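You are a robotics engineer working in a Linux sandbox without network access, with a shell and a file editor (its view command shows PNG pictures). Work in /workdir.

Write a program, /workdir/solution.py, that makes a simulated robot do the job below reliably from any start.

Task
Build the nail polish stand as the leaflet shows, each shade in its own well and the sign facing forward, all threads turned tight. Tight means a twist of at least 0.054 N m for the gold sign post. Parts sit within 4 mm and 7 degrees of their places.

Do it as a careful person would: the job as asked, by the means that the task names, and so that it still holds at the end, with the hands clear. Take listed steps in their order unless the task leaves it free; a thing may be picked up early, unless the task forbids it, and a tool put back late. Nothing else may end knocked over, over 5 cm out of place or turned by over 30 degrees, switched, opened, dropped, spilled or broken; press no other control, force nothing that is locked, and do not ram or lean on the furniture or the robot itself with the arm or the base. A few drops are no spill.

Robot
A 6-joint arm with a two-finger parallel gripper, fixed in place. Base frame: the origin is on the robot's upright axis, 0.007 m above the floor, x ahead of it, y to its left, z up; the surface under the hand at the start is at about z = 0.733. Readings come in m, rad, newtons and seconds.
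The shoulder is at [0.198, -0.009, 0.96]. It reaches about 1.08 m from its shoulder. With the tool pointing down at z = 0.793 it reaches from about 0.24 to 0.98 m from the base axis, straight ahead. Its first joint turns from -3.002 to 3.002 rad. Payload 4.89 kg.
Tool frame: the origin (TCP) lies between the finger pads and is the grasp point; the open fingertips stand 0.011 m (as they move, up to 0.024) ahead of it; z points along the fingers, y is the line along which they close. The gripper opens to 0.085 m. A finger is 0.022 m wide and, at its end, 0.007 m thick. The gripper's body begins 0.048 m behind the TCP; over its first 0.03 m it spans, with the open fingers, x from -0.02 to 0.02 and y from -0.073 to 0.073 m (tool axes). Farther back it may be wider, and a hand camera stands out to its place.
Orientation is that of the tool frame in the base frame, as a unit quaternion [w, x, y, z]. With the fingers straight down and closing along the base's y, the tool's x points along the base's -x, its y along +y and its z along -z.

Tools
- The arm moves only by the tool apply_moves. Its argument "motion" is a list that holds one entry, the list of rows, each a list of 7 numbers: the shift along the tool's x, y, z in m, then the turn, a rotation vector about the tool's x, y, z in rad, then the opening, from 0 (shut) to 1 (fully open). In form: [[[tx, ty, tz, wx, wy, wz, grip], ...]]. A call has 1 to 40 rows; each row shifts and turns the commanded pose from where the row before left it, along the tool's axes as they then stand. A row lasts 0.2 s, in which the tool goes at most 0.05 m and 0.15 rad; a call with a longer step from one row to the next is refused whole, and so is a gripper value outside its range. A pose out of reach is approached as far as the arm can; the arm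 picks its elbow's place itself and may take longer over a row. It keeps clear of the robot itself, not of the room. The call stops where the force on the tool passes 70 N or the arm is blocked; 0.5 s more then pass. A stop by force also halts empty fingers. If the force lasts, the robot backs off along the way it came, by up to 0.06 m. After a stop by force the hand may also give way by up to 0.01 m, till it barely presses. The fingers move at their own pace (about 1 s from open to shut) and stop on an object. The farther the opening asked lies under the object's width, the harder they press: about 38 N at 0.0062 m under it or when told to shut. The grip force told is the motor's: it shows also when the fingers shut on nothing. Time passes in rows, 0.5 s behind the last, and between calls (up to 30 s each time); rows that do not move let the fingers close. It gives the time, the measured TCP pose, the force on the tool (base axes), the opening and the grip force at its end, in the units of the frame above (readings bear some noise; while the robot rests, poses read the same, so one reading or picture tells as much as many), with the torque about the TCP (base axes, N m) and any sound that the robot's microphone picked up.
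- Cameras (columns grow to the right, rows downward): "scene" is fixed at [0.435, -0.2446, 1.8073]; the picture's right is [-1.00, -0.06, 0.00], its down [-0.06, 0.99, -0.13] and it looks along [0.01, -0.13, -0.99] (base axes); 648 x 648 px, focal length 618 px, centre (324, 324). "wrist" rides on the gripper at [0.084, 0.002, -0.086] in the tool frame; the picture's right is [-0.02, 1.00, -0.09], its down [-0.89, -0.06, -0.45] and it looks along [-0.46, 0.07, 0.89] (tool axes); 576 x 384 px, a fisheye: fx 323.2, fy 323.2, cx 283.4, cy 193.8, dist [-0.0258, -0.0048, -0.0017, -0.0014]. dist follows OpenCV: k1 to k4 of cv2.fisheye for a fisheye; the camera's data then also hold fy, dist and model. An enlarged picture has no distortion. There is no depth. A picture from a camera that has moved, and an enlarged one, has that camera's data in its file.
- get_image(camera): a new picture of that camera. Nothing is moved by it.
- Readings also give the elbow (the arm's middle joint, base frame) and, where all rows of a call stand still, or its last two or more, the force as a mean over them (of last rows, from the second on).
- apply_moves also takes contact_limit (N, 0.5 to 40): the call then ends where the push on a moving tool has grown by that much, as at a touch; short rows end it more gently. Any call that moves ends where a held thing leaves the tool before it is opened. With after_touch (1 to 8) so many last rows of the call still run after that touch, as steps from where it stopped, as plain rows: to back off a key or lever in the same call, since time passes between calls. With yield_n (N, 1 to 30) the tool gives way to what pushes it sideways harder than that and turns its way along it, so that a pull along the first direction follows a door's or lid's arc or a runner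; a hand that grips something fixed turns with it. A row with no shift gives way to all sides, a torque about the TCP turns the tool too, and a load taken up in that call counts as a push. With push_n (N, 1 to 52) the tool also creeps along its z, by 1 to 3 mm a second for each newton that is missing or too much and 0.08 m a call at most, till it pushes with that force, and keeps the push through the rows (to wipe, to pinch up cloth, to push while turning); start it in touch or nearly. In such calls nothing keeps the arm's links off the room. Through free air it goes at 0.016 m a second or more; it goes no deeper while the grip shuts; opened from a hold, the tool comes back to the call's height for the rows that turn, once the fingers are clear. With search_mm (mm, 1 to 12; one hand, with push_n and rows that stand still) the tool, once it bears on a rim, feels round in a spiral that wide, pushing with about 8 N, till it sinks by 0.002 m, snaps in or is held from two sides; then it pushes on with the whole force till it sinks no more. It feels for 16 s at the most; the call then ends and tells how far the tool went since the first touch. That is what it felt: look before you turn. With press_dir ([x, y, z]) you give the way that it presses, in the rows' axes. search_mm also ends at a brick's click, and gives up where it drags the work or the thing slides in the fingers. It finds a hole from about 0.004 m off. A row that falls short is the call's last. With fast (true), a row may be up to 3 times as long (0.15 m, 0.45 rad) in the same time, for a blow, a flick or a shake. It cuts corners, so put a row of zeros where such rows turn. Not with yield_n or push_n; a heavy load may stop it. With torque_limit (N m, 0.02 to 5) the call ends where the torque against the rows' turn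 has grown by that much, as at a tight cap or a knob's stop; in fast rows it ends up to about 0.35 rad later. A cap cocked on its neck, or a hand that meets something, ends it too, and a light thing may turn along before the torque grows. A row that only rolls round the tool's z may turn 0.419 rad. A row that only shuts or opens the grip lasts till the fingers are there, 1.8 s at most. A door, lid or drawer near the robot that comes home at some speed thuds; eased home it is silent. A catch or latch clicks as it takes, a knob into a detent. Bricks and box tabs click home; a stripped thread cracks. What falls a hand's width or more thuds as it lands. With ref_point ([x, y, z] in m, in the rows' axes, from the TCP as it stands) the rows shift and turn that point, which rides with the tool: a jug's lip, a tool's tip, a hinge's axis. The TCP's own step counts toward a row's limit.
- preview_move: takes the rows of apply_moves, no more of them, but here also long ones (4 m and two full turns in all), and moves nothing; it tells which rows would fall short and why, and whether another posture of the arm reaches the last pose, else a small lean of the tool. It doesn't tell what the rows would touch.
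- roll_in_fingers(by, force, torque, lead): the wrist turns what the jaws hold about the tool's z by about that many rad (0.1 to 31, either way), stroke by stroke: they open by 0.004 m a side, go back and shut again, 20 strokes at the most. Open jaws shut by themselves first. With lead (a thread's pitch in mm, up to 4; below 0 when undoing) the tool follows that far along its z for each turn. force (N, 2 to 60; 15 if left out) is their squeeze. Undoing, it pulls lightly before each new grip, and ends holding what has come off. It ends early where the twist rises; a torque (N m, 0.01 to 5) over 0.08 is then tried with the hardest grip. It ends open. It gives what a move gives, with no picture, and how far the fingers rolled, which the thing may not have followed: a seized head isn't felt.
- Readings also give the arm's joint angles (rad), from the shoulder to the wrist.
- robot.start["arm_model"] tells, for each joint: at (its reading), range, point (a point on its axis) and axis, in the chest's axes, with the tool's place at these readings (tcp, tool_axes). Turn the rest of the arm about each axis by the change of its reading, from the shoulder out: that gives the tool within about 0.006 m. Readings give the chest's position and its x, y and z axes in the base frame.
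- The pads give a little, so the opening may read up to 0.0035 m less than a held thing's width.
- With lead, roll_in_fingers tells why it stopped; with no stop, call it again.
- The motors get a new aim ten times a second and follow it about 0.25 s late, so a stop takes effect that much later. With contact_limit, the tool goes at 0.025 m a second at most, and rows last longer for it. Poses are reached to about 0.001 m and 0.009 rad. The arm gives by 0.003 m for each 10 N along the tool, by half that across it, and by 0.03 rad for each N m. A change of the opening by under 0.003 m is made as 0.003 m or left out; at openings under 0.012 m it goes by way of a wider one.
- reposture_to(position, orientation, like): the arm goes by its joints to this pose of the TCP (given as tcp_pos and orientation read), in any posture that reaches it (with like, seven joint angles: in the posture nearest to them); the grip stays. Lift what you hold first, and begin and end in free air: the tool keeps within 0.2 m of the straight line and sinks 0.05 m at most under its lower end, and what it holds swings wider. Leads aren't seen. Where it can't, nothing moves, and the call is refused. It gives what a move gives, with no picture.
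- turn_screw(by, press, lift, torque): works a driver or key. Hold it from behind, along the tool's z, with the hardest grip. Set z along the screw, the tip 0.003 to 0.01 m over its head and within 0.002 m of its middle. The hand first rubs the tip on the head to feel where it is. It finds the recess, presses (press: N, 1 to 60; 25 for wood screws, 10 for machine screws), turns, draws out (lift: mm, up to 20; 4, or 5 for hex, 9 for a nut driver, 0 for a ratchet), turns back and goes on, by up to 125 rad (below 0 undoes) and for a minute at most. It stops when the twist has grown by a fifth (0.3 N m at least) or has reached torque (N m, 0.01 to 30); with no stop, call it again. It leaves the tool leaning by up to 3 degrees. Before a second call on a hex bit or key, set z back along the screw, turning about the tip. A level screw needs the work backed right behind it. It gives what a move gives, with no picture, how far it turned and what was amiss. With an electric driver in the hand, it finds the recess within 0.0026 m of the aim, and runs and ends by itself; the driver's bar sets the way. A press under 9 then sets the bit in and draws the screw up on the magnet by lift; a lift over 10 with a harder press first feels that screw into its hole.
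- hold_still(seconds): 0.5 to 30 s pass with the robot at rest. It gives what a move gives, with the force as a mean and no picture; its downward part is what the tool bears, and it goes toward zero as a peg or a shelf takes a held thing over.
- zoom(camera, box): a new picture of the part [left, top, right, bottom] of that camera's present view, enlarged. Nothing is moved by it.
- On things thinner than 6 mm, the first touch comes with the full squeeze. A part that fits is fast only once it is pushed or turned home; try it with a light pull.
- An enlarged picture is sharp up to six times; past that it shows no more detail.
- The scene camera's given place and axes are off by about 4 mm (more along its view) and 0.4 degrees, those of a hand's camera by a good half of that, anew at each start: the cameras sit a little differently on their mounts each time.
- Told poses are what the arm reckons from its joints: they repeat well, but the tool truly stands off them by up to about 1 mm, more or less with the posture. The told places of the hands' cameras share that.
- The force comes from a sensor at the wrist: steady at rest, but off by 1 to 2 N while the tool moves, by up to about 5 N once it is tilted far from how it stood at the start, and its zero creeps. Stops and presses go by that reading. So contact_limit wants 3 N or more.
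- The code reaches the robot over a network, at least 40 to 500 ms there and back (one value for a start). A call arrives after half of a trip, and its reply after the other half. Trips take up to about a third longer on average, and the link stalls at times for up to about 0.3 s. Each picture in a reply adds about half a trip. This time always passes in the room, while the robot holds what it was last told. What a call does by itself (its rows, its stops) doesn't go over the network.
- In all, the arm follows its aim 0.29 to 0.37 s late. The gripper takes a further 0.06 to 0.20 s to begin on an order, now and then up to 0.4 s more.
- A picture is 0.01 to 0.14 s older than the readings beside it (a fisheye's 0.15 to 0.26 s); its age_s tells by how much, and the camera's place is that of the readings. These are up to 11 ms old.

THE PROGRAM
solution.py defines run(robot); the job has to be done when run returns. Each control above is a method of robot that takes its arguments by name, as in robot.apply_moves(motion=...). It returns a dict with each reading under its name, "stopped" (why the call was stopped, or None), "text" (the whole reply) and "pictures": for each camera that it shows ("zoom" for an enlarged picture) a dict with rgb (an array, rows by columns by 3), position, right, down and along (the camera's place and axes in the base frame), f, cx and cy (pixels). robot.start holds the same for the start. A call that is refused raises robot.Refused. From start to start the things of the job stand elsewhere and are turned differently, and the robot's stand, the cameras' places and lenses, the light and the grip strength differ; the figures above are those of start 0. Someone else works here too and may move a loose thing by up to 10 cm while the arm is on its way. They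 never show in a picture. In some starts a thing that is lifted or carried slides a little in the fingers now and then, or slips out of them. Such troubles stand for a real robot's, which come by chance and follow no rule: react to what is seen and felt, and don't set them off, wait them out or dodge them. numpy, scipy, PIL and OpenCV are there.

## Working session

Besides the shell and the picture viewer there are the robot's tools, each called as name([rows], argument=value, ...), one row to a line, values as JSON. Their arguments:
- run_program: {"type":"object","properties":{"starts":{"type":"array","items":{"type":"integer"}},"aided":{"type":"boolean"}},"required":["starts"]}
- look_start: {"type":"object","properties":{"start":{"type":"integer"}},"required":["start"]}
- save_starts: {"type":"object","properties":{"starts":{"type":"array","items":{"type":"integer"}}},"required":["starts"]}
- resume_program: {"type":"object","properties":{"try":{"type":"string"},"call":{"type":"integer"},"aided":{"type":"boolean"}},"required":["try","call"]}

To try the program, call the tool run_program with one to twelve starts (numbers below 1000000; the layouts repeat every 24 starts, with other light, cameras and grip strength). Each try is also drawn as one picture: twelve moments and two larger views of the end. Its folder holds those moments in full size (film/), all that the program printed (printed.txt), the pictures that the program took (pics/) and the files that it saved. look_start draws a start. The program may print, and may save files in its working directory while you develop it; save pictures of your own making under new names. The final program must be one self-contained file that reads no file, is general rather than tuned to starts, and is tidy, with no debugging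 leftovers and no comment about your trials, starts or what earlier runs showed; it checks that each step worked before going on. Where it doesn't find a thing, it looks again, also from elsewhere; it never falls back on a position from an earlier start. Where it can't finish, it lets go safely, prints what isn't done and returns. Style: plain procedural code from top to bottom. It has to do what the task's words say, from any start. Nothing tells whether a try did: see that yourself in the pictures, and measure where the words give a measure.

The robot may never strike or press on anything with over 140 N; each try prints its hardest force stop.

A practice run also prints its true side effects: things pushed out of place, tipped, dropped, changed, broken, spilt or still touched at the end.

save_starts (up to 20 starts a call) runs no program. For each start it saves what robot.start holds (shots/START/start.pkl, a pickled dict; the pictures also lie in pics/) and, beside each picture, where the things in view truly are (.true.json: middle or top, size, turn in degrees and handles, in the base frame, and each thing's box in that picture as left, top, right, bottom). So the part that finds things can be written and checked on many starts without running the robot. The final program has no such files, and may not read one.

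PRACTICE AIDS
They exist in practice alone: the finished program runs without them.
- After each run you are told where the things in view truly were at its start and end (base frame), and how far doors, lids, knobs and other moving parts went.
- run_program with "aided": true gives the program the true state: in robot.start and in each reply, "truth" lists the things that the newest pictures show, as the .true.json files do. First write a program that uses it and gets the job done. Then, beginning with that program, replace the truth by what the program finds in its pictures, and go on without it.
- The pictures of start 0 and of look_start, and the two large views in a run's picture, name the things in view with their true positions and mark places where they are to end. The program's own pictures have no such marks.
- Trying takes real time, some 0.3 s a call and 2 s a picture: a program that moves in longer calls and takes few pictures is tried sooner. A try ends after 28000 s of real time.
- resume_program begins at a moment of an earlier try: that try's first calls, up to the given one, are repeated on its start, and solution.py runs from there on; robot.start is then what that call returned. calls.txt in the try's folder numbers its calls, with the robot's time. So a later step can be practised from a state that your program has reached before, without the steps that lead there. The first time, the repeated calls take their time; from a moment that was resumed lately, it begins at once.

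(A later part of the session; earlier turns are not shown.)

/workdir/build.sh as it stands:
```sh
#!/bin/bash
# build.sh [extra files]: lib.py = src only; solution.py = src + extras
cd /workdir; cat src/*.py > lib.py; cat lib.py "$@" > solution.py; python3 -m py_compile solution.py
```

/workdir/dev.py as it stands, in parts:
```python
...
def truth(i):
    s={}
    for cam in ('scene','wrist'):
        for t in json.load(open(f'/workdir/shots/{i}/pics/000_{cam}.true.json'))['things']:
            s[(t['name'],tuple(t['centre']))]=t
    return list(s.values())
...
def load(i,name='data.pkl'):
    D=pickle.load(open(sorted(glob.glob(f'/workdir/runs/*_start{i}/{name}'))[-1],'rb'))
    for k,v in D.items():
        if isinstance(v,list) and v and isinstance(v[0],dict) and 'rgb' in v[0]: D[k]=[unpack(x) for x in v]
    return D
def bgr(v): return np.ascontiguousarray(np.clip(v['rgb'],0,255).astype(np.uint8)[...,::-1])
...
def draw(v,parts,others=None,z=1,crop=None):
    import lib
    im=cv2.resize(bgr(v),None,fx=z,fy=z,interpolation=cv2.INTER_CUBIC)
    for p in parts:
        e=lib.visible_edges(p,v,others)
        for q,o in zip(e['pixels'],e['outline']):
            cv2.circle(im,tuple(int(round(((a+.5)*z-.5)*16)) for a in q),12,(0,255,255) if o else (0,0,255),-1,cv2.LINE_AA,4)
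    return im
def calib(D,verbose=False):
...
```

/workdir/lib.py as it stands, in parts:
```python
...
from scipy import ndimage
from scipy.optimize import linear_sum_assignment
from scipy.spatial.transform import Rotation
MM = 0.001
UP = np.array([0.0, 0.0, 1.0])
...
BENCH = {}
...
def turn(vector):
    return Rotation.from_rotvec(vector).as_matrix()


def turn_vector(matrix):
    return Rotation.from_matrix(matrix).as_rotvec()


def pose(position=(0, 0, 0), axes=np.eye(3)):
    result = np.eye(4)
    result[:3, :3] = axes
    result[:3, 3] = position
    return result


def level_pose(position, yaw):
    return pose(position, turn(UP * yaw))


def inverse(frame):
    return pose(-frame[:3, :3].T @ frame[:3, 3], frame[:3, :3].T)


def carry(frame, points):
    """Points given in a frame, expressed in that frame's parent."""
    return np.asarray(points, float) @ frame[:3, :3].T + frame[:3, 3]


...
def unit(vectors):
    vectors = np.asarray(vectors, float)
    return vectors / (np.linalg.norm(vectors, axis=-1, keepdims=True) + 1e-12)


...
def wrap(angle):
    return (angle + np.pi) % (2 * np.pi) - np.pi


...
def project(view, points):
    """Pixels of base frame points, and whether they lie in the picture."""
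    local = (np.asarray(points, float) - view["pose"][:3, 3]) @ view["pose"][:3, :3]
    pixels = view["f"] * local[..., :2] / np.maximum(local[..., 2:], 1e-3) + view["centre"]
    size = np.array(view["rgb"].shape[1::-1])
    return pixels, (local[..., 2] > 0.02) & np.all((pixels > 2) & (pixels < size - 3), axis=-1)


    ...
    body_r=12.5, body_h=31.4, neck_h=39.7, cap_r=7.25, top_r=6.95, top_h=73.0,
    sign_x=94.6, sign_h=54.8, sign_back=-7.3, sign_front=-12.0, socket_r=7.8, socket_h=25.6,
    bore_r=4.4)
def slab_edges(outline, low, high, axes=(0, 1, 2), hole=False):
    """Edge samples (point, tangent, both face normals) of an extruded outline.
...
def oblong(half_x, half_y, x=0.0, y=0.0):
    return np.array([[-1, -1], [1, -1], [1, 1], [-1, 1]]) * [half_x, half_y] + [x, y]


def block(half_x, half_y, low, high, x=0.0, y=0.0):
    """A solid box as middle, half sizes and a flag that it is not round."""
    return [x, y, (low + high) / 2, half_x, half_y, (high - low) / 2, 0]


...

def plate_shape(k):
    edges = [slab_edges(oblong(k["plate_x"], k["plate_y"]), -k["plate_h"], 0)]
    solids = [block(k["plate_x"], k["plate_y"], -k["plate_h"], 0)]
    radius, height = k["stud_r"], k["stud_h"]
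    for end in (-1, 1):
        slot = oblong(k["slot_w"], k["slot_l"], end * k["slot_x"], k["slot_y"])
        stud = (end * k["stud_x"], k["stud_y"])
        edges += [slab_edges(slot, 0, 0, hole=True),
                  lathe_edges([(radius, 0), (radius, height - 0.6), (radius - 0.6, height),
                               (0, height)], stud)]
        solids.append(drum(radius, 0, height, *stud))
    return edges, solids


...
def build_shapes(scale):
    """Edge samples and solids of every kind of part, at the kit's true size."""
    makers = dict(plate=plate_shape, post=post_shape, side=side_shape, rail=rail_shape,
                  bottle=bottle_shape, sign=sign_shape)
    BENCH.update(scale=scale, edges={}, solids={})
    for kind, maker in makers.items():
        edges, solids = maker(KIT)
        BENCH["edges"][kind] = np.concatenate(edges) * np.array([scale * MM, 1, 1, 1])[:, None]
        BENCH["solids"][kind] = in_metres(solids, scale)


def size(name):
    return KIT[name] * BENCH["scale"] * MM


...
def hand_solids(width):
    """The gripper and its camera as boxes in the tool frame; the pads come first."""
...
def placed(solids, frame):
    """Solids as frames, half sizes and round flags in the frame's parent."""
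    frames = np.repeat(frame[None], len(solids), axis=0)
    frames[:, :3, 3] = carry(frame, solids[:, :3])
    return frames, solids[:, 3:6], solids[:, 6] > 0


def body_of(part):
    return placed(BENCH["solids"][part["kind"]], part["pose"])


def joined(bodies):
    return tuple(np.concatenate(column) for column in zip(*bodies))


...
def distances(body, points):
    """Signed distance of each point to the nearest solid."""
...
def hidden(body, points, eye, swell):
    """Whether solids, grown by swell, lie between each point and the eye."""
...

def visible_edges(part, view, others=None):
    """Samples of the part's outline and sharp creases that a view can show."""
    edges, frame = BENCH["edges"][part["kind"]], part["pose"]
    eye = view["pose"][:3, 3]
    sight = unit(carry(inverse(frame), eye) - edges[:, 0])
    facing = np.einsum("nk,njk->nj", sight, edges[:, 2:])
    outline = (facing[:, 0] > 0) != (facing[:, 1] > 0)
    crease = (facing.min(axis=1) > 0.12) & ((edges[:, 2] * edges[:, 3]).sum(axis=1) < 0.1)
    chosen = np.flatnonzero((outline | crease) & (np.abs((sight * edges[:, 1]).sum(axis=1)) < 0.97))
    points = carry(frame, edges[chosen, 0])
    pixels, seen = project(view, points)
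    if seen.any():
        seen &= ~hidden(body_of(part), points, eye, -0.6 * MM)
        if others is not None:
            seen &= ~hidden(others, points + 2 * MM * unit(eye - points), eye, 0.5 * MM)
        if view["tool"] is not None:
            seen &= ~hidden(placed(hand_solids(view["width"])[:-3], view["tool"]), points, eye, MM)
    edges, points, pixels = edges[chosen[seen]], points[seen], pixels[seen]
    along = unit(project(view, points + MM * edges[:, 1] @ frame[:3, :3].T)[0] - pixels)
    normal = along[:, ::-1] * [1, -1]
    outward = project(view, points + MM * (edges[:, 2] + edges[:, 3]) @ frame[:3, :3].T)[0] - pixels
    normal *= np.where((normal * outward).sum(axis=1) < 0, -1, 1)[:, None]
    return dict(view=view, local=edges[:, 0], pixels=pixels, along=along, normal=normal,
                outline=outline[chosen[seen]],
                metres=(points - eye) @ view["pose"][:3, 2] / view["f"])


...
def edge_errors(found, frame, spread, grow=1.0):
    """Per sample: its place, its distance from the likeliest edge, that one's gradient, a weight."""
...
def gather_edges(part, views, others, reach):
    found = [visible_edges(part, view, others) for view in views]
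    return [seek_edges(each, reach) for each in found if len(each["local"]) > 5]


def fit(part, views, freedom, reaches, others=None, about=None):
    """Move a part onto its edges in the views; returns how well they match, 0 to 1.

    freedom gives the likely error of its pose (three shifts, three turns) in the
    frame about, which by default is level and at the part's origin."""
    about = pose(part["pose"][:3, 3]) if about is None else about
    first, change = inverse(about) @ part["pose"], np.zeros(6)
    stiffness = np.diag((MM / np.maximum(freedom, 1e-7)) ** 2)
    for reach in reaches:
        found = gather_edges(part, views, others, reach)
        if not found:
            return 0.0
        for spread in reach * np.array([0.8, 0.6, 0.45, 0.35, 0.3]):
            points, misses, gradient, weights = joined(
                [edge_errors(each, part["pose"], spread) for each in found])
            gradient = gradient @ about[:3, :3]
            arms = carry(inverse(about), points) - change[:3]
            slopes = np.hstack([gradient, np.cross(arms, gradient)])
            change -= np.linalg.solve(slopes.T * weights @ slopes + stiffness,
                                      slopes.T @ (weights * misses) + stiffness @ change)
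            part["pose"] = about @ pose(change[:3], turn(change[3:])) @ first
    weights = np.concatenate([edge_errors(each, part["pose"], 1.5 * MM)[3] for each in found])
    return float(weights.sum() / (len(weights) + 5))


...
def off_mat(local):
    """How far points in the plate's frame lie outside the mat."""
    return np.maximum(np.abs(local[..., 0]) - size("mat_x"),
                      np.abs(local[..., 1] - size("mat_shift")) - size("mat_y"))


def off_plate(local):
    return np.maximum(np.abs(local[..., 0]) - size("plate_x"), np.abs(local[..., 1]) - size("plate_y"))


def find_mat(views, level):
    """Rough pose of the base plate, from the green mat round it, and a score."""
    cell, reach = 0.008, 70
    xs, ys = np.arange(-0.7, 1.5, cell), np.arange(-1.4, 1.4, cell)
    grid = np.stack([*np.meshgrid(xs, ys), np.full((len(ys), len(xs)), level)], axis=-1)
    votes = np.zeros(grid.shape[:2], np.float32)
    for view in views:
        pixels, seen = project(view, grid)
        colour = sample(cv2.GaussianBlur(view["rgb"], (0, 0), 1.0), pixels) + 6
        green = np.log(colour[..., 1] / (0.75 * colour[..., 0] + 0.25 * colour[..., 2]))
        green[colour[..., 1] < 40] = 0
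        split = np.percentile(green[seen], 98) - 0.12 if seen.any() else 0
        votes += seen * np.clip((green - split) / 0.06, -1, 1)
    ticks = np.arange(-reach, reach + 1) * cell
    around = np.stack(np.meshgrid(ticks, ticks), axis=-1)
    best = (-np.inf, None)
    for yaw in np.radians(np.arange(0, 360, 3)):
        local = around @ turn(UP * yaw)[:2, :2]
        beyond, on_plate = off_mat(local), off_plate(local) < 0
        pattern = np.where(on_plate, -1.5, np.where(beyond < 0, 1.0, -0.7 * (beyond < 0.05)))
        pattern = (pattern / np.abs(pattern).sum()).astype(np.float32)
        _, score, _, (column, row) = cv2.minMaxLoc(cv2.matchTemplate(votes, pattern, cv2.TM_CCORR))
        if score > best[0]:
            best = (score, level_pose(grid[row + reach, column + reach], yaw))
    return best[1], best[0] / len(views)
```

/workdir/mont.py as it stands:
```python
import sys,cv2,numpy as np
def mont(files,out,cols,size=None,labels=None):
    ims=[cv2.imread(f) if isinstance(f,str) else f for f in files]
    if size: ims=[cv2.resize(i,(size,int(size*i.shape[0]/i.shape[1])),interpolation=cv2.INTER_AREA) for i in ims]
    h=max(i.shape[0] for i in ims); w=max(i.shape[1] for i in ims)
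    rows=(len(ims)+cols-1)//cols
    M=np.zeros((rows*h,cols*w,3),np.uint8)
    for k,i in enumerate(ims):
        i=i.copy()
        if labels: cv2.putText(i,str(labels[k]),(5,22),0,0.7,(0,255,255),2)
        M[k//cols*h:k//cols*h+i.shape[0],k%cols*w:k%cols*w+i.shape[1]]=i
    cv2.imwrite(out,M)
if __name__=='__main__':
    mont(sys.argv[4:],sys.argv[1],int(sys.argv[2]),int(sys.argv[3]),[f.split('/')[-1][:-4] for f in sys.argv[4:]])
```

View /workdir/start0/pics/000_scene.png

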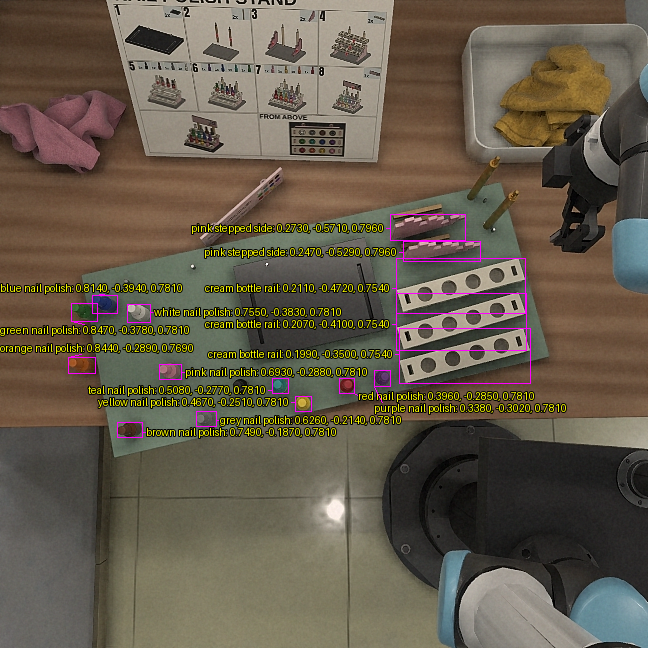

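```bash
cd /workdir && cat > tmp/t.py <<'E'
import sys;sys.path.insert(0,'/workdir')
from dev import *
D=load(17)
mont([bgr(v) for v in D['survey']+D['leaf']+D['wide']],'tmp/a.png',5,380,list(range(30)))
E
python3 tmp/t.py
```

```text
(no output)
```

View /workdir/tmp/a.png

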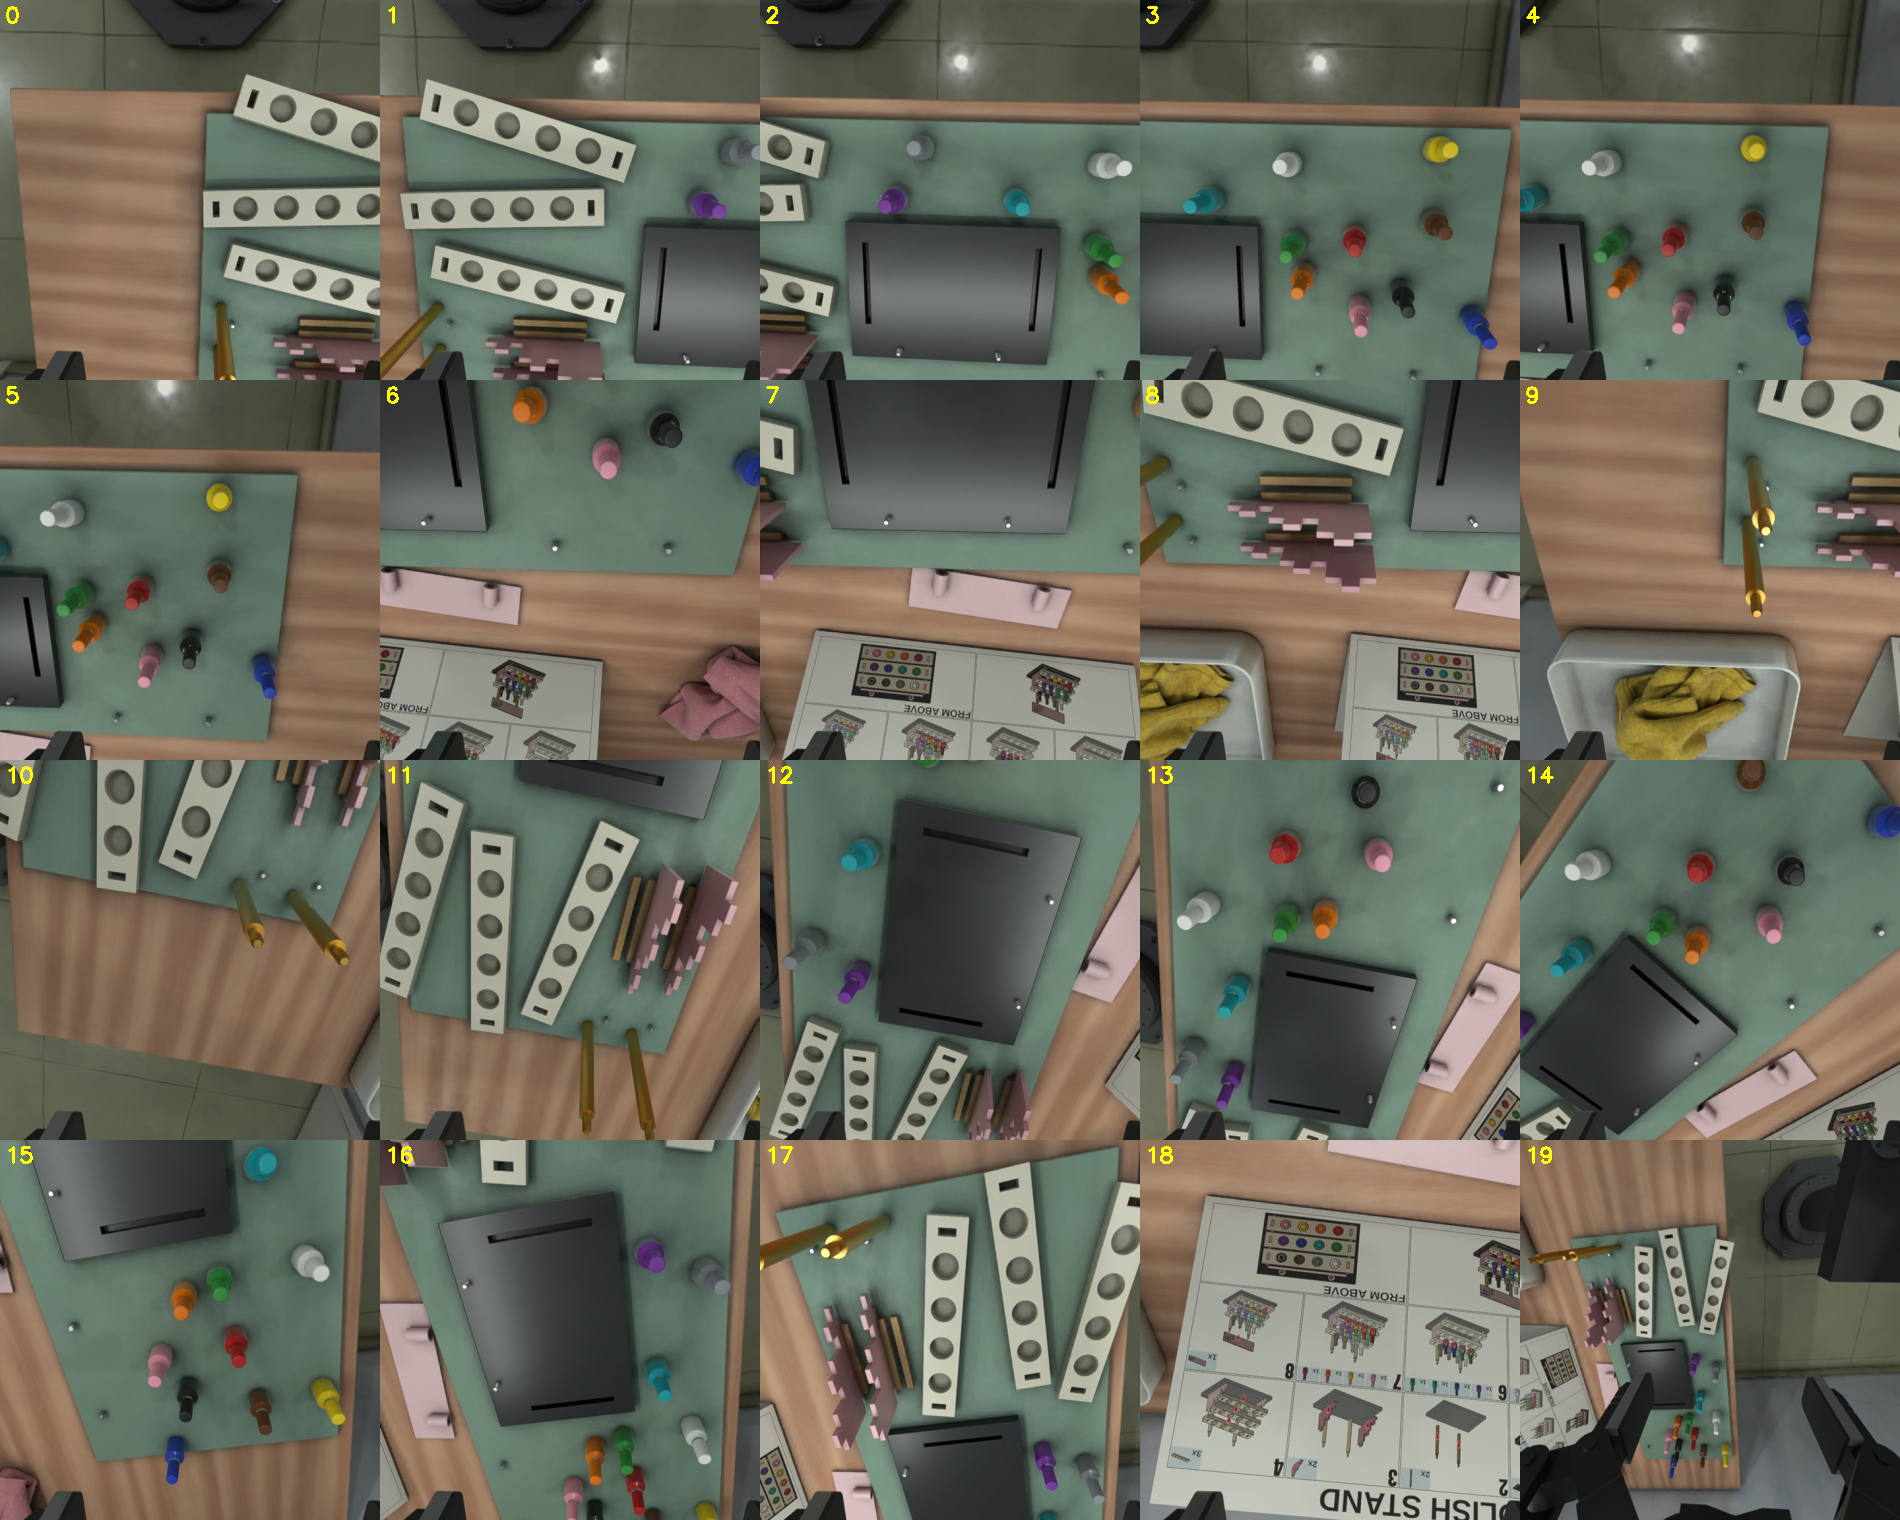

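```bash
cd /workdir && cat > src/55_detect.py <<'E'


# ---------------------------------------------------------- finding the parts

CELL, LAYER = 2 * MM, 4 * MM


def resting_poses(kind):
    """The ways a part can rest on level ground, centred on the origin; upright first."""
    quarter = np.pi / 2
    lean = np.arctan2(size("socket_r") - size("sign_back"), size("sign_h") - size("socket_h"))
    turns = dict(bottle=[[quarter, 0, 0]], post=[[quarter, 0, 0]],
                 side=[[0, quarter, 0], [0, -quarter, 0]],
                 rail=[[quarter, 0, 0], [2 * quarter, 0, 0]],
                 sign=[[quarter, 0, 0], [-quarter, 0, 0], [-quarter - lean, 0, 0]])[kind]
    poses = []
    for vector in [[0, 0, 0]] + turns:
        points = BENCH["edges"][kind][:, 0] @ turn(vector).T
        middle = (points.min(axis=0) + points.max(axis=0)) / 2
        poses.append(pose([-middle[0], -middle[1], -points[:, 2].min()], turn(vector)))
    return poses


def edge_votes(view, frame):
    """Per pixel, the xx, yy and xy terms of a form that is large along the edge seen there."""
    rgb = cv2.GaussianBlur(view["rgb"], (0, 0), 1.0)
    field = ((np.gradient(rgb, axis=1) + 1j * np.gradient(rgb, axis=0)) ** 2).sum(axis=-1)
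    field = field / (np.abs(field) + (0.025 * (rgb.mean(axis=-1) + 30)) ** 2)
    field = ndimage.gaussian_filter(field, 1.3)[::2, ::2]
    rows, columns = 2 * np.indices(field.shape)
    ray = unit(np.dstack([columns - view["centre"][0], rows - view["centre"][1], 0 * rows + view["f"]]))
    angle = np.angle(field) / 2
    across = unit(np.cross(ray, np.dstack([-np.sin(angle), np.cos(angle), 0 * angle])))
    axes = view["pose"][:3, :3].T @ frame[:3, :3]
    along, across = np.cross(across, ray) @ axes, across @ axes
    terms = [np.abs(field) * (along[..., i] * along[..., j] - across[..., i] * across[..., j])
             for i, j in ((0, 0), (1, 1), (0, 1))]
    return np.dstack(terms + [np.ones(field.shape)]).astype(np.float32)


def edge_volume(views, low, high):
    """The views' mean edge votes in cells over a piece of the table (corners in the plate's frame)."""
    frame = BENCH["mat"] @ pose([*low, ground(np.array([9.0, 9.0]))])
    columns, rows = np.ceil((np.array(high) - low) / CELL).astype(int)
    votes = [edge_votes(view, frame) for view in views]
    cells = np.zeros((round(0.21 / LAYER), rows, columns, 3), np.float32)
    for layer in range(len(cells)):
        total = np.zeros((rows, columns, 4), np.float32)
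        for view, vote in zip(views, votes):
            seen = inverse(view["pose"]) @ frame @ pose(UP * layer * LAYER)
            lens = [[view["f"], 0, view["centre"][0]], [0, view["f"], view["centre"][1]], [0, 0, 2]]
            total += cv2.warpPerspective(vote, lens @ (seen[:3, [0, 1, 3]] * [CELL, CELL, 1]),
                                         (columns, rows), flags=cv2.INTER_LINEAR | cv2.WARP_INVERSE_MAP)
        cells[layer] = total[..., :3] / (total[..., 3:] + 1)
    return frame, cells


def pattern_of(kind, rest):
    """A random choice of the edge samples (point, tangent) that a resting part shows from above."""
    part, samples = dict(kind=kind, pose=rest), []
    for angle in np.arange(12) * np.pi / 6 + 0.1:
        eye = np.array([np.cos(angle), np.sin(angle), 1.5])
        samples.append(BENCH["edges"][kind][facing_edges(part, eye)[0], :2])
    samples = np.random.default_rng(0).permutation(np.concatenate(samples))[:400]
    return carry(rest, samples[:, 0]), samples[:, 1] @ rest[:3, :3].T


def likely_places(volume, kind, rest, count):
    """The poses at which a resting part's pattern gathers the most votes, with their scores."""
    frame, cells = volume
    points, tangents = pattern_of(kind, rest)
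    spun = kind in ("bottle", "post") and rest[2, 2] > 0.9
    stride, radius = (1 if spun else 2), np.linalg.norm(points[:, :2], axis=1).max()
    yaws = np.array([0.0]) if spun else np.arange(0, 2 * np.pi, 2 * CELL / radius)
    spots = np.indices(cells.shape[1:3])[::-1, ::stride, ::stride].reshape(2, -1).T
    corner = carry(inverse(BENCH["mat"]), frame[:3, 3])
    floors = ground(spots * CELL + corner[:2]) - corner[2]
    strides = np.array([1, cells.shape[2], cells.shape[1] * cells.shape[2]])
    origins, flat = np.column_stack([spots, np.rint(floors / LAYER)]).astype(int) @ strides, cells.reshape(-1, 3)
    found = []
    for yaw in yaws:
        offsets = np.rint(points @ turn(UP * yaw).T / [CELL, CELL, LAYER]).astype(int) @ strides
        x, y, z = turn(UP * yaw) @ tangents.T
        forms = (np.column_stack([x * x - z * z, y * y - z * z, 2 * x * y]) * (1 + z * z)[:, None]).astype(np.float32)
        kept, scores = np.arange(len(spots)), np.zeros(len(spots), np.float32)
        for index, (offset, form) in enumerate(zip(offsets, forms)):
            scores += flat.take(origins[kept] + offset, axis=0, mode="clip") @ form
            if index in ((100, 200) if spun else (20, 50, 100)):
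                best = np.argpartition(-scores, len(kept) // 8)[:len(kept) // 8 + 1]
                kept, scores = kept[best], scores[best]
        found.append(np.column_stack([scores / len(forms), spots[kept] * CELL, floors[kept], 0 * kept + yaw]))
    found, places = np.concatenate(found), []
    while len(found) and len(places) < count:
        score, x, y, z, yaw = found[found[:, 0].argmax()]
        places.append((score, frame @ level_pose([x, y, z], yaw) @ rest))
        found = found[(np.hypot(found[:, 1] - x, found[:, 2] - y) > 0.015 + radius / 8)
                      | ((np.abs(wrap(found[:, 4] - yaw)) > 2) & (kind != "rail"))]
    return places
E
python3 - <<'E'
import re
p='/workdir/src/45_fit.py';s=open(p).read()
a=s.index('def visible_edges');b=s.index('    edges, points, pixels = edges[chosen[seen]]')
s=s[:a]+'''def facing_edges(part, eye):
    """Which samples of the part's outline and sharp creases face an eye, and which are outline."""
    edges = BENCH["edges"][part["kind"]]
    sight = unit(carry(inverse(part["pose"]), eye) - edges[:, 0])
    facing = np.einsum("nk,njk->nj", sight, edges[:, 2:])
    outline = (facing[:, 0] > 0) != (facing[:, 1] > 0)
    crease = (facing.min(axis=1) > 0.12) & ((edges[:, 2] * edges[:, 3]).sum(axis=1) < 0.1)
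    chosen = np.flatnonzero((outline | crease) & (np.abs((sight * edges[:, 1]).sum(axis=1)) < 0.97))
    return chosen[~hidden(body_of(part), carry(part["pose"], edges[chosen, 0]), eye, -0.6 * MM)], outline


def visible_edges(part, view, others=None):
    """The part's edge samples that a view can show, with their pixels and directions."""
    edges, frame, eye = BENCH["edges"][part["kind"]], part["pose"], view["pose"][:3, 3]
    chosen, outline = facing_edges(part, eye)
    points = carry(frame, edges[chosen, 0])
    pixels, seen = project(view, points)
    if others is not None:
        seen &= ~hidden(others, points + 2 * MM * unit(eye - points), eye, 0.5 * MM)
    if view["tool"] is not None:
        seen &= ~hidden(placed(hand_solids(view["width"])[:-3], view["tool"]), points, eye, MM)
'''+s[b:]
s=s.replace('''    found = [visible_edges(part, view, others) for view in views]
''','''    middles = body_of(part)[0][:, :3, 3]
    found = [visible_edges(part, view, others) for view in views if project(view, middles)[1].any()]
''')
open(p,'w').write(s)
p='/workdir/src/50_find.py';s=open(p).read()
s=s.replace('''def find_mat(''','''def ground(local):
    """Height of the plate, mat or table under points in the plate's frame."""
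    return -size("plate_h") * (off_plate(local) > 0) - size("mat_h") * (off_mat(local) > 0)


def find_mat(''')
open(p,'w').write(s)
E
./build.sh && cat > tmp/t.py <<'E'
import sys;sys.path.insert(0,'/workdir')
from dev import *
from lib import *
for i in map(int,sys.argv[1:]):
    D=load(i);plate=calib(D,True);BENCH['mat']=plate['pose'];V=D['survey']
    t=time.time();vol=edge_volume(V,(-.55,-.33),(.55,.3));print('vol',time.time()-t)
    T=truth(i)
    for kind,n in (('bottle',16),('post',5),('rail',6),('side',6),('sign',4)):
      for ir,rest in enumerate(resting_poses(kind)[:2 if kind=='sign' else 1]):
        t=time.time();P=likely_places(vol,kind,rest,n);t1=time.time()-t;out=[]
        for s,F in P:
            p=dict(kind=kind,pose=F);q=fit(p,V,[.01,.01,.003,0,0,.1],[.008,.004,.002])
            c=carry(inverse(plate['pose']),p['pose'][:3,3])*1000
            out.append('%.2f/%.2f(%d,%d)'%(s,q,c[0],c[1]))
        print(kind,ir,'%.1fs %.1fs'%(t1,time.time()-t-t1),' '.join(out))
E
python3 tmp/t.py 17 0
```

```text
q 0.39 0.82 scale 0.9840 [ 0.4546 -0.6092  0.7712] lens [ 0.73 -0.84  0.75] [-0.9  4.1  4.1]
vol 1.7832345962524414
bottle 0 0.1s 0.4s 0.26/0.81(-304,-170) 0.25/0.73(-365,16) 0.24/0.70(-169,-28) 0.23/0.64(-67,-112) 0.23/0.60(61,-109) 0.22/0.69(-280,-14) 0.22/0.66(-224,-75) 0.22/0.67(-234,9) 0.22/0.59(-157,-66) 0.20/0.70(-153,-151) 0.19/0.67(-308,-95) 0.17/0.44(33,-163) 0.12/0.34(22,271) 0.12/0.34(105,268) 0.11/0.22(-238,281) 0.11/0.27(289,293)
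post 0 0.1s 0.1s 0.21/0.81(359,85) 0.21/0.80(359,29) 0.16/0.26(170,275) 0.15/0.27(-240,286) 0.15/0.26(170,282)
rail 0 0.9s 0.4s 0.49/0.75(247,-9) 0.45/0.77(274,-95) 0.43/0.80(245,-176) 0.34/0.56(289,-19) 0.34/0.55(317,-93) 0.32/0.52(205,0)
side 0 0.9s 0.3s 0.24/0.59(221,105) 0.22/0.48(228,65) 0.21/0.33(228,-28) 0.20/0.36(261,-36) 0.20/0.35(285,-41) 0.20/0.36(262,-36)
sign 0 0.9s 0.2s 0.33/0.36(-280,-184) 0.32/0.36(-250,-185) 0.32/0.34(-201,-184) 0.30/0.31(-175,-184)
sign 1 1.1s 0.3s 0.35/0.57(-51,147) 0.29/0.45(-43,201) 0.28/0.34(290,-71) 0.27/0.33(258,-126)
q 0.57 0.78 scale 0.9697 [ 0.4694 -0.431   0.7619] lens [-0.67  0.72 -4.29] [2.  2.8 2.2]
vol 1.8740477561950684
bottle 0 0.1s 0.4s 0.27/0.68(27,-160) 0.22/0.65(-338,-151) 0.22/0.61(-50,-172) 0.21/0.68(-145,-122) 0.20/0.61(88,-160) 0.20/0.62(-399,-27) 0.20/0.63(-255,-71) 0.19/0.56(-340,63) 0.19/0.64(-287,37) 0.19/0.53(-376,58) 0.18/0.53(-82,-135) 0.15/0.45(-213,-161) 0.12/0.26(24,289) 0.11/0.29(321,118) 0.11/0.21(350,291) 0.11/0.14(177,252)
post 0 0.1s 0.1s 0.26/0.60(321,117) 0.23/0.65(335,59) 0.17/0.19(180,259) 0.17/0.26(25,290) 0.16/0.15(179,248)
rail 0 1.0s 0.4s 0.51/0.72(234,-154) 0.50/0.71(259,-35) 0.43/0.72(244,-96) 0.38/0.52(201,-98) 0.38/0.53(302,-33) 0.38/0.53(277,-153)
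side 0 0.9s 0.3s 0.22/0.29(263,-58) 0.22/0.20(14,-86) 0.21/0.20(-23,-86) 0.21/0.20(-8,-87) 0.21/0.20(1,-86) 0.21/0.29(231,-73)
sign 0 1.2s 0.2s 0.30/0.33(249,-63) 0.29/0.60(-84,189) 0.28/0.33(222,-64) 0.28/0.43(-75,173)
sign 1 1.0s 0.2s 0.30/0.37(214,-136) 0.30/0.43(253,-135) 0.30/0.38(289,-135) 0.29/0.37(287,-112)
```

```bash
cd /workdir && python3 - <<'E'
p='/workdir/src/45_fit.py';s=open(p).read()
s=s.replace('''    weights = np.concatenate([edge_errors(each, part["pose"], 1.5 * MM)[3] for each in found])
    return float(weights.sum() / (len(weights) + 5))
''','''    _, _, gradient, weights = joined([edge_errors(each, part["pose"], 0.75 * reach) for each in found])
    return float(eigvalsh(gradient.T * weights @ gradient, gradient.T @ gradient + np.eye(3))[:2].mean())
''')
open(p,'w').write(s)
p='/workdir/src/10_basics.py';s=open(p).read()
s=s.replace('from scipy.optimize','from scipy.linalg import eigvalsh\nfrom scipy.optimize')
open(p,'w').write(s)
p='/workdir/src/40_shapes.py';s=open(p).read()
s=s.replace('''def plate_shape(k):''','''def mat_shape(k):
    top = -k["plate_h"]
    outline = oblong(k["mat_x"], k["mat_y"], 0, k["mat_shift"])
    return ([slab_edges(outline, top - k["mat_h"], top)],
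            [block(k["mat_x"], k["mat_y"], top - k["mat_h"], top, 0, k["mat_shift"])])


def plate_shape(k):''').replace('makers = dict(plate','makers = dict(mat=mat_shape, plate')
open(p,'w').write(s)
p='/workdir/src/55_detect.py';s=open(p).read()
s=s.replace('def edge_votes(view, frame):','def edge_votes(view, frame, known):')
s=s.replace('''    field = ndimage.gaussian_filter(field, 1.3)[::2, ::2]
''','''    fresh = np.ones(field.shape, np.uint8)
    for part in known:
        edges = visible_edges(part, view)
        stroke = edges["along"] * 1.75 * MM / edges["metres"][:, None]
        strokes = np.stack([edges["pixels"] - stroke, edges["pixels"] + stroke], axis=1)
        cv2.polylines(fresh, list(np.rint(strokes).astype(np.int32)), False, 0, 7)
    field = ndimage.gaussian_filter(field * fresh, 1.3)[::2, ::2]
''')
s=s.replace('def edge_volume(views, low, high):','def edge_volume(views, low, high, known):').replace('edge_votes(view, frame) for','edge_votes(view, frame, known) for')
s=s.replace('''    samples = np.random.default_rng(0).permutation(np.concatenate(samples))[:400]
''','''    samples = np.concatenate(samples)
    rarity = 1 / (((samples[:, 1] @ samples[::7, 1].T) ** 2).mean(axis=1) + 0.05)
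    samples = np.random.default_rng(0).choice(samples, 400, p=rarity / rarity.sum())
''')
open(p,'w').write(s)
E
./build.sh && cat > tmp/t.py <<'E'
import sys;sys.path.insert(0,'/workdir')
from dev import *
from lib import *
for i in map(int,sys.argv[1:]):
    D=load(i);plate=calib(D,True);BENCH['mat']=plate['pose'];V=D['survey']
    mat=dict(kind='mat',pose=plate['pose'].copy());q=fit(mat,V,[.01,.01,.001,0,0,.02],[.008,.004,.003]);M=inverse(plate['pose'])@mat['pose'];print(i,'mat',q,M[:3,3]*1000,turn_vector(M[:3,:3]))
    known=[plate,mat]
    for kind,n in (('rail',3),('bottle',12),('post',2),('side',2),('sign',1)):
      vol=edge_volume(V,(-.55,-.33),(.55,.3),known);C=[]
      for ir,rest in enumerate(resting_poses(kind)[:2 if kind in('sign','bottle') else 1]):
        for s,F in likely_places(vol,kind,rest,n+6):
            p=dict(kind=kind,pose=F);q=fit(p,V,[.01,.01,.003,0,0,.1],[.008,.004,.003],joined([body_of(k) for k in known]))
            C.append((q,s,ir,p))
      out=[];got=[]
      for q,s,ir,p in sorted(C,key=lambda c:-c[0]):
            c=carry(inverse(plate['pose']),p['pose'][:3,3])*1000
            clash=got and (distances(joined([body_of(g) for g in got]),carry(p['pose'],BENCH['edges'][kind][:,0]))<.002).mean()>.15
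            if not clash: got.append(p)
            if len(got)<=n+2: out.append('%s%d:%.2f/%.2f(%d,%d)'%('x' if clash else '| ' if len(got)==n+1 else '',ir,s,q,c[0],c[1]))
      known+=got[:n]
      print(' ',kind,' '.join(out[-7:]))
    pickle.dump(known,open(f'data/parts{i}.pkl','wb'))
E
time python3 tmp/t.py 0 1 2 4 9 10 15 16 17 20 22 23
```

```text
q 0.83 0.78 scale 0.9697 [ 0.4694 -0.431   0.7619] lens [-0.67  0.72 -4.29] [2.  2.8 2.2]
0 mat 0.5754088127360618 [ 3.8037 -0.3598  0.0186] [0.     0.     0.0024]
  rail 0:0.42/0.78(234,-154) x0:0.32/0.54(277,-153) x0:0.29/0.54(216,-36) x0:0.33/0.53(302,-33) x0:0.30/0.52(286,-93) x0:0.28/0.50(192,-156) x0:0.31/0.48(201,-98)
  bottle 0:0.18/0.60(-376,58) 0:0.22/0.56(-82,-135) 0:0.16/0.48(-212,-161) | 1:0.12/0.35(176,227) x1:0.12/0.33(-388,-27) x1:0.12/0.33(-396,-41) 0:0.11/0.33(321,118)
  post x0:0.18/0.67(335,59) 0:0.17/0.65(321,117) | 0:0.09/0.19(181,262) 0:0.07/0.18(338,242)
  side x0:0.18/0.62(241,28) 0:0.13/0.60(228,76) | 0:0.11/0.37(50,245) x0:0.13/0.27(240,27) 0:0.12/0.26(106,237)
  sign x0:0.15/0.35(-24,225) x0:0.19/0.34(-74,173) x0:0.18/0.34(-54,207) x0:0.15/0.34(-110,174) x1:0.13/0.32(290,-110) x1:0.17/0.29(291,-8) x0:0.16/0.28(-102,157)
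q 0.78 0.79 scale 0.9425 [ 0.4334 -0.5539  0.7769] lens [ 1.69  1.24 -0.52] [1.6 2.  2.1]
1 mat 0.6394581844360039 [ 2.9866 -0.4051  0.2345] [ 0.     -0.      0.0011]
  rail 0:0.36/0.86(243,-162) x0:0.29/0.57(291,-81) x0:0.24/0.56(284,-154) x0:0.28/0.55(312,-21) x0:0.27/0.54(229,-11) x0:0.29/0.52(208,-86) x0:0.22/0.51(202,-170)
  bottle 1:0.22/0.69(-399,13) 0:0.23/0.68(-73,-157) 0:0.22/0.67(95,-148) 0:0.20/0.51(-125,-146) | 0:0.10/0.40(342,93) 0:0.12/0.38(311,33) x1:0.16/0.35(-467,13)
  post x0:0.22/0.80(311,34) 0:0.20/0.79(342,92) | 0:0.12/0.40(198,277) 0:0.11/0.18(4,-246)
  side x0:0.17/0.73(211,79) 0:0.20/0.69(213,46) | 0:0.11/0.34(111,294) x0:0.12/0.32(213,46) 0:0.11/0.31(138,270)
  sign x0:0.20/0.33(385,281) | 1:0.17/0.30(284,-107) 0:0.15/0.29(107,302) x1:0.16/0.29(230,-62)
q 0.81 0.86 scale 0.9510 [ 0.4593 -0.4919  0.7597] lens [ 2.32 -0.41  2.7 ] [0.1 2.7 2.3]
2 mat 0.5587465917374965 [ 1.4578 -0.0947 -0.4441] [-0.     -0.      0.0035]
  rail 0:0.35/0.77(265,190) x0:0.26/0.57(210,-67) x0:0.29/0.54(293,-72) x0:0.28/0.53(217,-132) x0:0.24/0.52(300,-143) x0:0.22/0.51(223,186) x0:0.20/0.45(341,-149)
  bottle 0:0.22/0.73(-31,-134) 0:0.24/0.73(-338,-97) 0:0.21/0.71(-309,-71) 0:0.26/0.66(35,-150) 0:0.16/0.50(-253,-26) | 1:0.14/0.46(144,265) 0:0.13/0.44(345,118)
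  post x0:0.19/0.83(343,63) 0:0.18/0.80(345,118) | 0:0.09/0.32(337,104) 0:0.09/0.27(138,293)
  side x0:0.21/0.69(214,101) 0:0.20/0.66(214,47) | 0:0.10/0.31(48,276) x0:0.12/0.28(214,40) 0:0.10/0.27(193,34) x0:0.11/0.22(13,284)
  sign x0:0.19/0.61(-111,131) x0:0.20/0.44(-106,113) x0:0.16/0.36(-129,126) | 0:0.19/0.35(373,276) 1:0.17/0.33(286,-48)
q 0.77 0.80 scale 0.9966 [ 0.308  -0.5052  0.7753] lens [ 3.07 -1.55  0.91] [ 5.2 -3.2  2.6]
4 mat 0.6982943050765351 [-2.0951 -0.3519  0.0403] [ 0.     -0.      0.0043]
  rail 0:0.37/0.85(248,-87) x0:0.24/0.56(317,-152) x0:0.26/0.54(291,-80) x0:0.29/0.52(306,-9) x0:0.25/0.51(229,-155) x0:0.25/0.49(219,-8) x0:0.31/0.48(205,-94)
  bottle 0:0.22/0.66(-219,-152) 0:0.23/0.65(-295,-33) 0:0.20/0.62(-116,-170) 0:0.16/0.61(-250,-185) 0:0.20/0.50(96,-147) | 1:0.15/0.37(296,64) 1:0.13/0.35(245,63)
  post x0:0.19/0.71(337,29) 0:0.15/0.64(352,81) | 0:0.10/0.25(261,-138) 0:0.13/0.23(272,291)
  side x0:0.20/0.69(230,83) 0:0.21/0.68(224,49) | 0:0.13/0.33(73,274) 0:0.13/0.33(117,273) x0:0.14/0.33(225,49)
  sign x0:0.23/0.38(-259,177) | 0:0.21/0.35(374,253) 0:0.18/0.34(47,266) x0:0.17/0.33(-255,159)
q 0.78 0.79 scale 0.9971 [ 0.617  -0.1169  0.7615] lens [ 2.22  1.16 -4.93] [-4.3 -2.5 -0.3]
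9 mat 0.5878291091712393 [-1.6614 -0.1136 -0.5225] [-0.      0.      0.0038]
  rail 0:0.29/0.78(380,123) x0:0.27/0.55(305,-154) x0:0.28/0.51(312,-97) x0:0.27/0.50(225,-95) x0:0.28/0.48(217,-156) x0:0.20/0.42(349,-154) x0:0.20/0.36(173,-157)
  bottle 0:0.28/0.65(40,-113) 0:0.23/0.64(-175,-180) 0:0.20/0.61(-26,-179) 0:0.19/0.50(50,-158) | 0:0.10/0.45(152,286) x1:0.12/0.45(157,278) 0:0.08/0.40(71,291)
  post x0:0.17/0.74(332,53) 0:0.15/0.71(324,97) | 0:0.08/0.32(261,41) 0:0.09/0.28(219,264)
  side x0:0.19/0.64(224,49) 0:0.15/0.64(224,106) | 0:0.11/0.33(89,282) 0:0.11/0.30(-138,175) x0:0.13/0.28(224,49) x0:0.11/0.27(-140,177)
  sign x0:0.17/0.45(-145,194) | 1:0.18/0.45(298,-74) x0:0.22/0.41(-119,164) 1:0.17/0.36(297,-179) x0:0.19/0.34(-77,169) x1:0.15/0.32(240,-132) x0:0.17/0.32(-91,154)
q 0.69 0.74 scale 0.9976 [ 0.3805 -0.62    0.7614] lens [3.33 1.19 0.09] [ 1.5  4.  -7.9]
10 mat 0.4417808049308428 [-1.3809  0.1354 -0.4366] [-0.      0.      0.0034]
  rail 0:0.34/0.64(243,-87) x0:0.23/0.43(322,-165) x0:0.27/0.43(287,-89) x0:0.24/0.42(216,-20) x0:0.25/0.41(304,-20) x0:0.23/0.41(199,-85) x0:0.22/0.40(235,-165)
  bottle 0:0.21/0.53(21,-171) 0:0.23/0.52(-180,-15) 0:0.24/0.50(-167,-102) 0:0.20/0.47(-20,-186) 0:0.09/0.41(123,250) | 0:0.10/0.40(213,-166) 0:0.16/0.36(-43,-107)
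  post x0:0.16/0.66(365,98) 0:0.19/0.65(333,40) | 0:0.08/0.21(-226,270) 0:0.08/0.18(284,294)
  side x0:0.18/0.53(222,45) 0:0.15/0.52(236,82) | 0:0.11/0.30(71,225) x0:0.11/0.30(113,219) 0:0.11/0.29(101,226) x0:0.13/0.25(222,38)
  sign x1:0.17/0.38(298,-144) x0:0.16/0.34(-247,128) x0:0.16/0.34(-223,108) x1:0.18/0.31(261,-144) 1:0.18/0.30(294,6) x0:0.16/0.29(-258,110) x0:0.16/0.22(-188,123)
q 0.76 0.86 scale 0.9310 [0.4876 0.338  0.7676] lens [ 3.91 -2.11 -3.23] [-2.1 -3.9  0.7]
15 mat 0.608609970481201 [ 2.5038 -0.1294 -0.6783] [ 0.      0.     -0.0013]
  rail 0:0.35/0.67(427,116) x0:0.26/0.62(277,-80) x0:0.26/0.60(285,-146) x0:0.26/0.55(196,-91) x0:0.24/0.53(402,83) x0:0.23/0.52(203,-148) x0:0.23/0.52(452,149)
  bottle 0:0.24/0.75(-99,-129) 0:0.26/0.75(-190,-10) 0:0.26/0.75(-386,-163) x1:0.12/0.44(-366,-156) | 0:0.08/0.39(309,55) 1:0.12/0.39(189,108) x1:0.11/0.38(273,99)
  post x0:0.17/0.86(309,55) 0:0.16/0.79(316,111) | 0:0.09/0.30(-223,281) 0:0.07/0.26(-212,266)
  side 0:0.22/0.74(210,44) | 0:0.13/0.39(68,272) x0:0.14/0.36(97,272) x0:0.13/0.31(66,272) x0:0.13/0.31(210,40) x0:0.13/0.31(210,97) 0:0.13/0.30(-209,192)
  sign x0:0.22/0.77(-175,183) x0:0.21/0.50(-184,168) | 1:0.19/0.46(279,-127) x0:0.18/0.36(-159,152) x0:0.20/0.35(-151,168) x0:0.18/0.33(-117,147) 0:0.16/0.31(124,296)
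q 0.76 0.85 scale 0.9944 [ 0.5232 -0.5264  0.7787] lens [-1.85 -1.27  1.82] [ 1.9 -1.4  0.8]
16 mat 0.6710784076889393 [ 1.5416  0.1526 -0.8494] [-0.     -0.     -0.0028]
  rail 0:0.41/0.80(246,-2) x0:0.25/0.58(203,1) x0:0.25/0.56(317,-75) x0:0.26/0.55(229,-79) x0:0.28/0.54(290,-7) x0:0.21/0.54(301,-164) x0:0.22/0.47(213,-165)
  bottle 0:0.25/0.66(-176,41) 0:0.16/0.56(-287,-122) x1:0.11/0.39(-56,-109) x1:0.11/0.36(-232,32) | 1:0.11/0.35(191,44) x1:0.12/0.34(180,-24) 0:0.12/0.32(274,289)
  post x0:0.18/0.80(369,49) 0:0.20/0.78(370,84) | 0:0.12/0.36(259,284) 0:0.10/0.32(278,290)
  side x0:0.14/0.69(224,47) 0:0.14/0.67(224,104) | 0:0.12/0.38(176,275) 0:0.14/0.37(214,264)
  sign x0:0.24/0.73(-269,115) x0:0.21/0.52(-252,106) | 1:0.12/0.47(294,-145) 1:0.14/0.45(296,-51) x0:0.16/0.44(-280,96) x1:0.14/0.38(299,-106) x1:0.12/0.36(255,-108)
q 0.83 0.82 scale 0.9840 [ 0.4546 -0.6092  0.7712] lens [ 0.73 -0.84  0.75] [-0.9  4.1  4.1]
17 mat 0.6179677622220529 [ 2.2388  0.4844 -0.5568] [0.     0.     0.0022]
  rail 0:0.38/0.84(274,-95) x0:0.26/0.57(205,0) x0:0.30/0.55(289,-19) x0:0.28/0.55(317,-93) x0:0.26/0.54(231,-98) x0:0.24/0.46(204,-165) x0:0.21/0.36(187,-100)
  bottle 0:0.28/0.68(-67,-112) 0:0.26/0.67(-157,-66) 0:0.18/0.50(33,-163) x1:0.13/0.45(-294,-165) | 1:0.17/0.41(177,49) 0:0.12/0.40(21,272) x1:0.13/0.39(266,48)
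  post x0:0.20/0.81(359,29) 0:0.18/0.80(359,85) | 0:0.13/0.21(183,-162) 0:0.09/0.21(176,-213)
  side x0:0.21/0.67(221,105) 0:0.18/0.58(228,65) | 0:0.11/0.37(40,258) 0:0.11/0.36(81,240) x0:0.13/0.36(33,246) x0:0.13/0.31(67,239) x0:0.13/0.29(228,63)
  sign x1:0.26/0.65(-51,147) x1:0.21/0.40(-43,200) | 0:0.18/0.25(398,245) 1:0.16/0.23(261,-39)
q 0.87 0.87 scale 0.9784 [ 0.3718 -0.4668  0.7654] lens [-0.75  0.36  0.84] [-2.7  0.4 -0.9]
20 mat 0.7238087301868793 [-0.2191  0.7076 -1.0787] [-0.      0.     -0.0027]
  rail 0:0.44/0.76(254,-86) x0:0.23/0.55(222,-16) x0:0.23/0.54(211,-84) x0:0.24/0.51(308,-157) x0:0.25/0.50(297,-87) x0:0.24/0.49(222,-156) x0:0.24/0.49(307,-7)
  bottle 0:0.22/0.73(-344,-98) 0:0.24/0.72(-211,48) 0:0.26/0.66(10,-147) 0:0.26/0.61(-52,-120) 0:0.18/0.60(-220,-176) | 0:0.08/0.41(285,-10) 0:0.09/0.37(360,108)
  post x0:0.19/0.74(359,107) 0:0.18/0.67(326,38) | 0:0.10/0.34(167,290) 0:0.09/0.28(195,-156)
  side 0:0.21/0.61(218,102) | 0:0.12/0.43(78,279) x0:0.13/0.41(29,280) x0:0.14/0.31(218,46) x0:0.13/0.27(217,103) 0:0.13/0.25(242,34) x0:0.12/0.25(193,38)
  sign x0:0.22/0.71(-206,110) x0:0.20/0.51(-223,118) | 1:0.16/0.50(287,-63) 1:0.17/0.33(285,15) x1:0.17/0.32(239,-61) x0:0.16/0.32(-224,76)
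q 0.86 0.83 scale 0.9703 [ 0.5337 -0.4663  0.7599] lens [ 1.    2.19 -3.83] [ 2.6  2.  -4.8]
22 mat 0.5130845182259859 [-3.1743 -0.3482  0.4198] [ 0.     -0.     -0.0054]
  rail 0:0.38/0.80(275,-12) x0:0.27/0.57(229,-84) x0:0.28/0.56(233,-16) x0:0.28/0.53(314,-84) x0:0.26/0.52(226,-146) x0:0.22/0.51(312,-147) x0:0.25/0.49(317,-7)
  bottle 0:0.25/0.66(-202,30) 0:0.23/0.66(50,-156) 0:0.15/0.66(19,-173) 0:0.25/0.63(99,-115) 0:0.18/0.63(-393,15) | 1:0.14/0.47(263,102) 0:0.10/0.42(74,279)
  post x0:0.18/0.67(366,111) 0:0.18/0.66(365,41) | 0:0.09/0.29(138,263) 0:0.11/0.24(153,-245)
  side x0:0.19/0.61(219,45) 0:0.16/0.58(236,118) | 0:0.11/0.33(53,263) x0:0.13/0.28(218,45) 0:0.12/0.16(-403,246)
  sign x0:0.17/0.48(-73,142) | 1:0.15/0.46(288,-125) 1:0.15/0.46(289,-88)
q 0.83 0.83 scale 0.9504 [ 0.4243 -0.481   0.7587] lens [ 2.16  1.78 -3.56] [ 1.4 -0.8 -0.1]
23 mat 0.5550895945212775 [ 1.8232 -0.2182 -0.4839] [ 0.     -0.     -0.0022]
  rail 0:0.38/0.89(266,-15) x0:0.27/0.58(224,-16) x0:0.26/0.56(291,-150) x0:0.26/0.56(308,-15) x0:0.27/0.54(318,-92) x0:0.26/0.52(234,-91) x0:0.25/0.50(207,-151)
  bottle 0:0.27/0.77(-213,-153) 0:0.24/0.75(68,-127) 0:0.18/0.73(-239,-199) 0:0.26/0.69(-74,-141) 0:0.17/0.61(23,-166) | 0:0.13/0.44(323,97) 0:0.10/0.40(312,46)
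  post x0:0.17/0.85(312,46) 0:0.18/0.85(323,97) | 0:0.08/0.27(-175,261) 0:0.09/0.23(225,-154)
  side x0:0.24/0.72(214,45) 0:0.18/0.72(214,100) | 0:0.12/0.39(172,289) x0:0.12/0.36(125,285) x0:0.15/0.30(213,45) 0:0.12/0.25(233,33)
  sign x1:0.26/0.62(3,170) x1:0.21/0.41(-25,214) | 1:0.18/0.37(280,-125) 0:0.20/0.34(382,271) x1:0.16/0.29(24,184)
real	4m31.999s
user	5m20.021s
sys	0m13.844s
```

```bash
cd /workdir && cat > tmp/t2.py <<'E'
import sys;sys.path.insert(0,'/workdir')
from dev import *
from lib import *
ims=[]
for i,ks in ((10,(2,12,6,5)),(9,(7,6)),(22,(7,13)),(4,(6,))):
    D=load(i);plate=calib(D);V=D['survey'];known=pickle.load(open(f'data/parts{i}.pkl','rb'))
    for k in ks: ims.append(draw(V[k],[p for p in known if p['kind'] in ('sign','mat')]))
mont(ims,'tmp/a.png',3,576)
E
python3 tmp/t2.py
```

```text
(no output)
```

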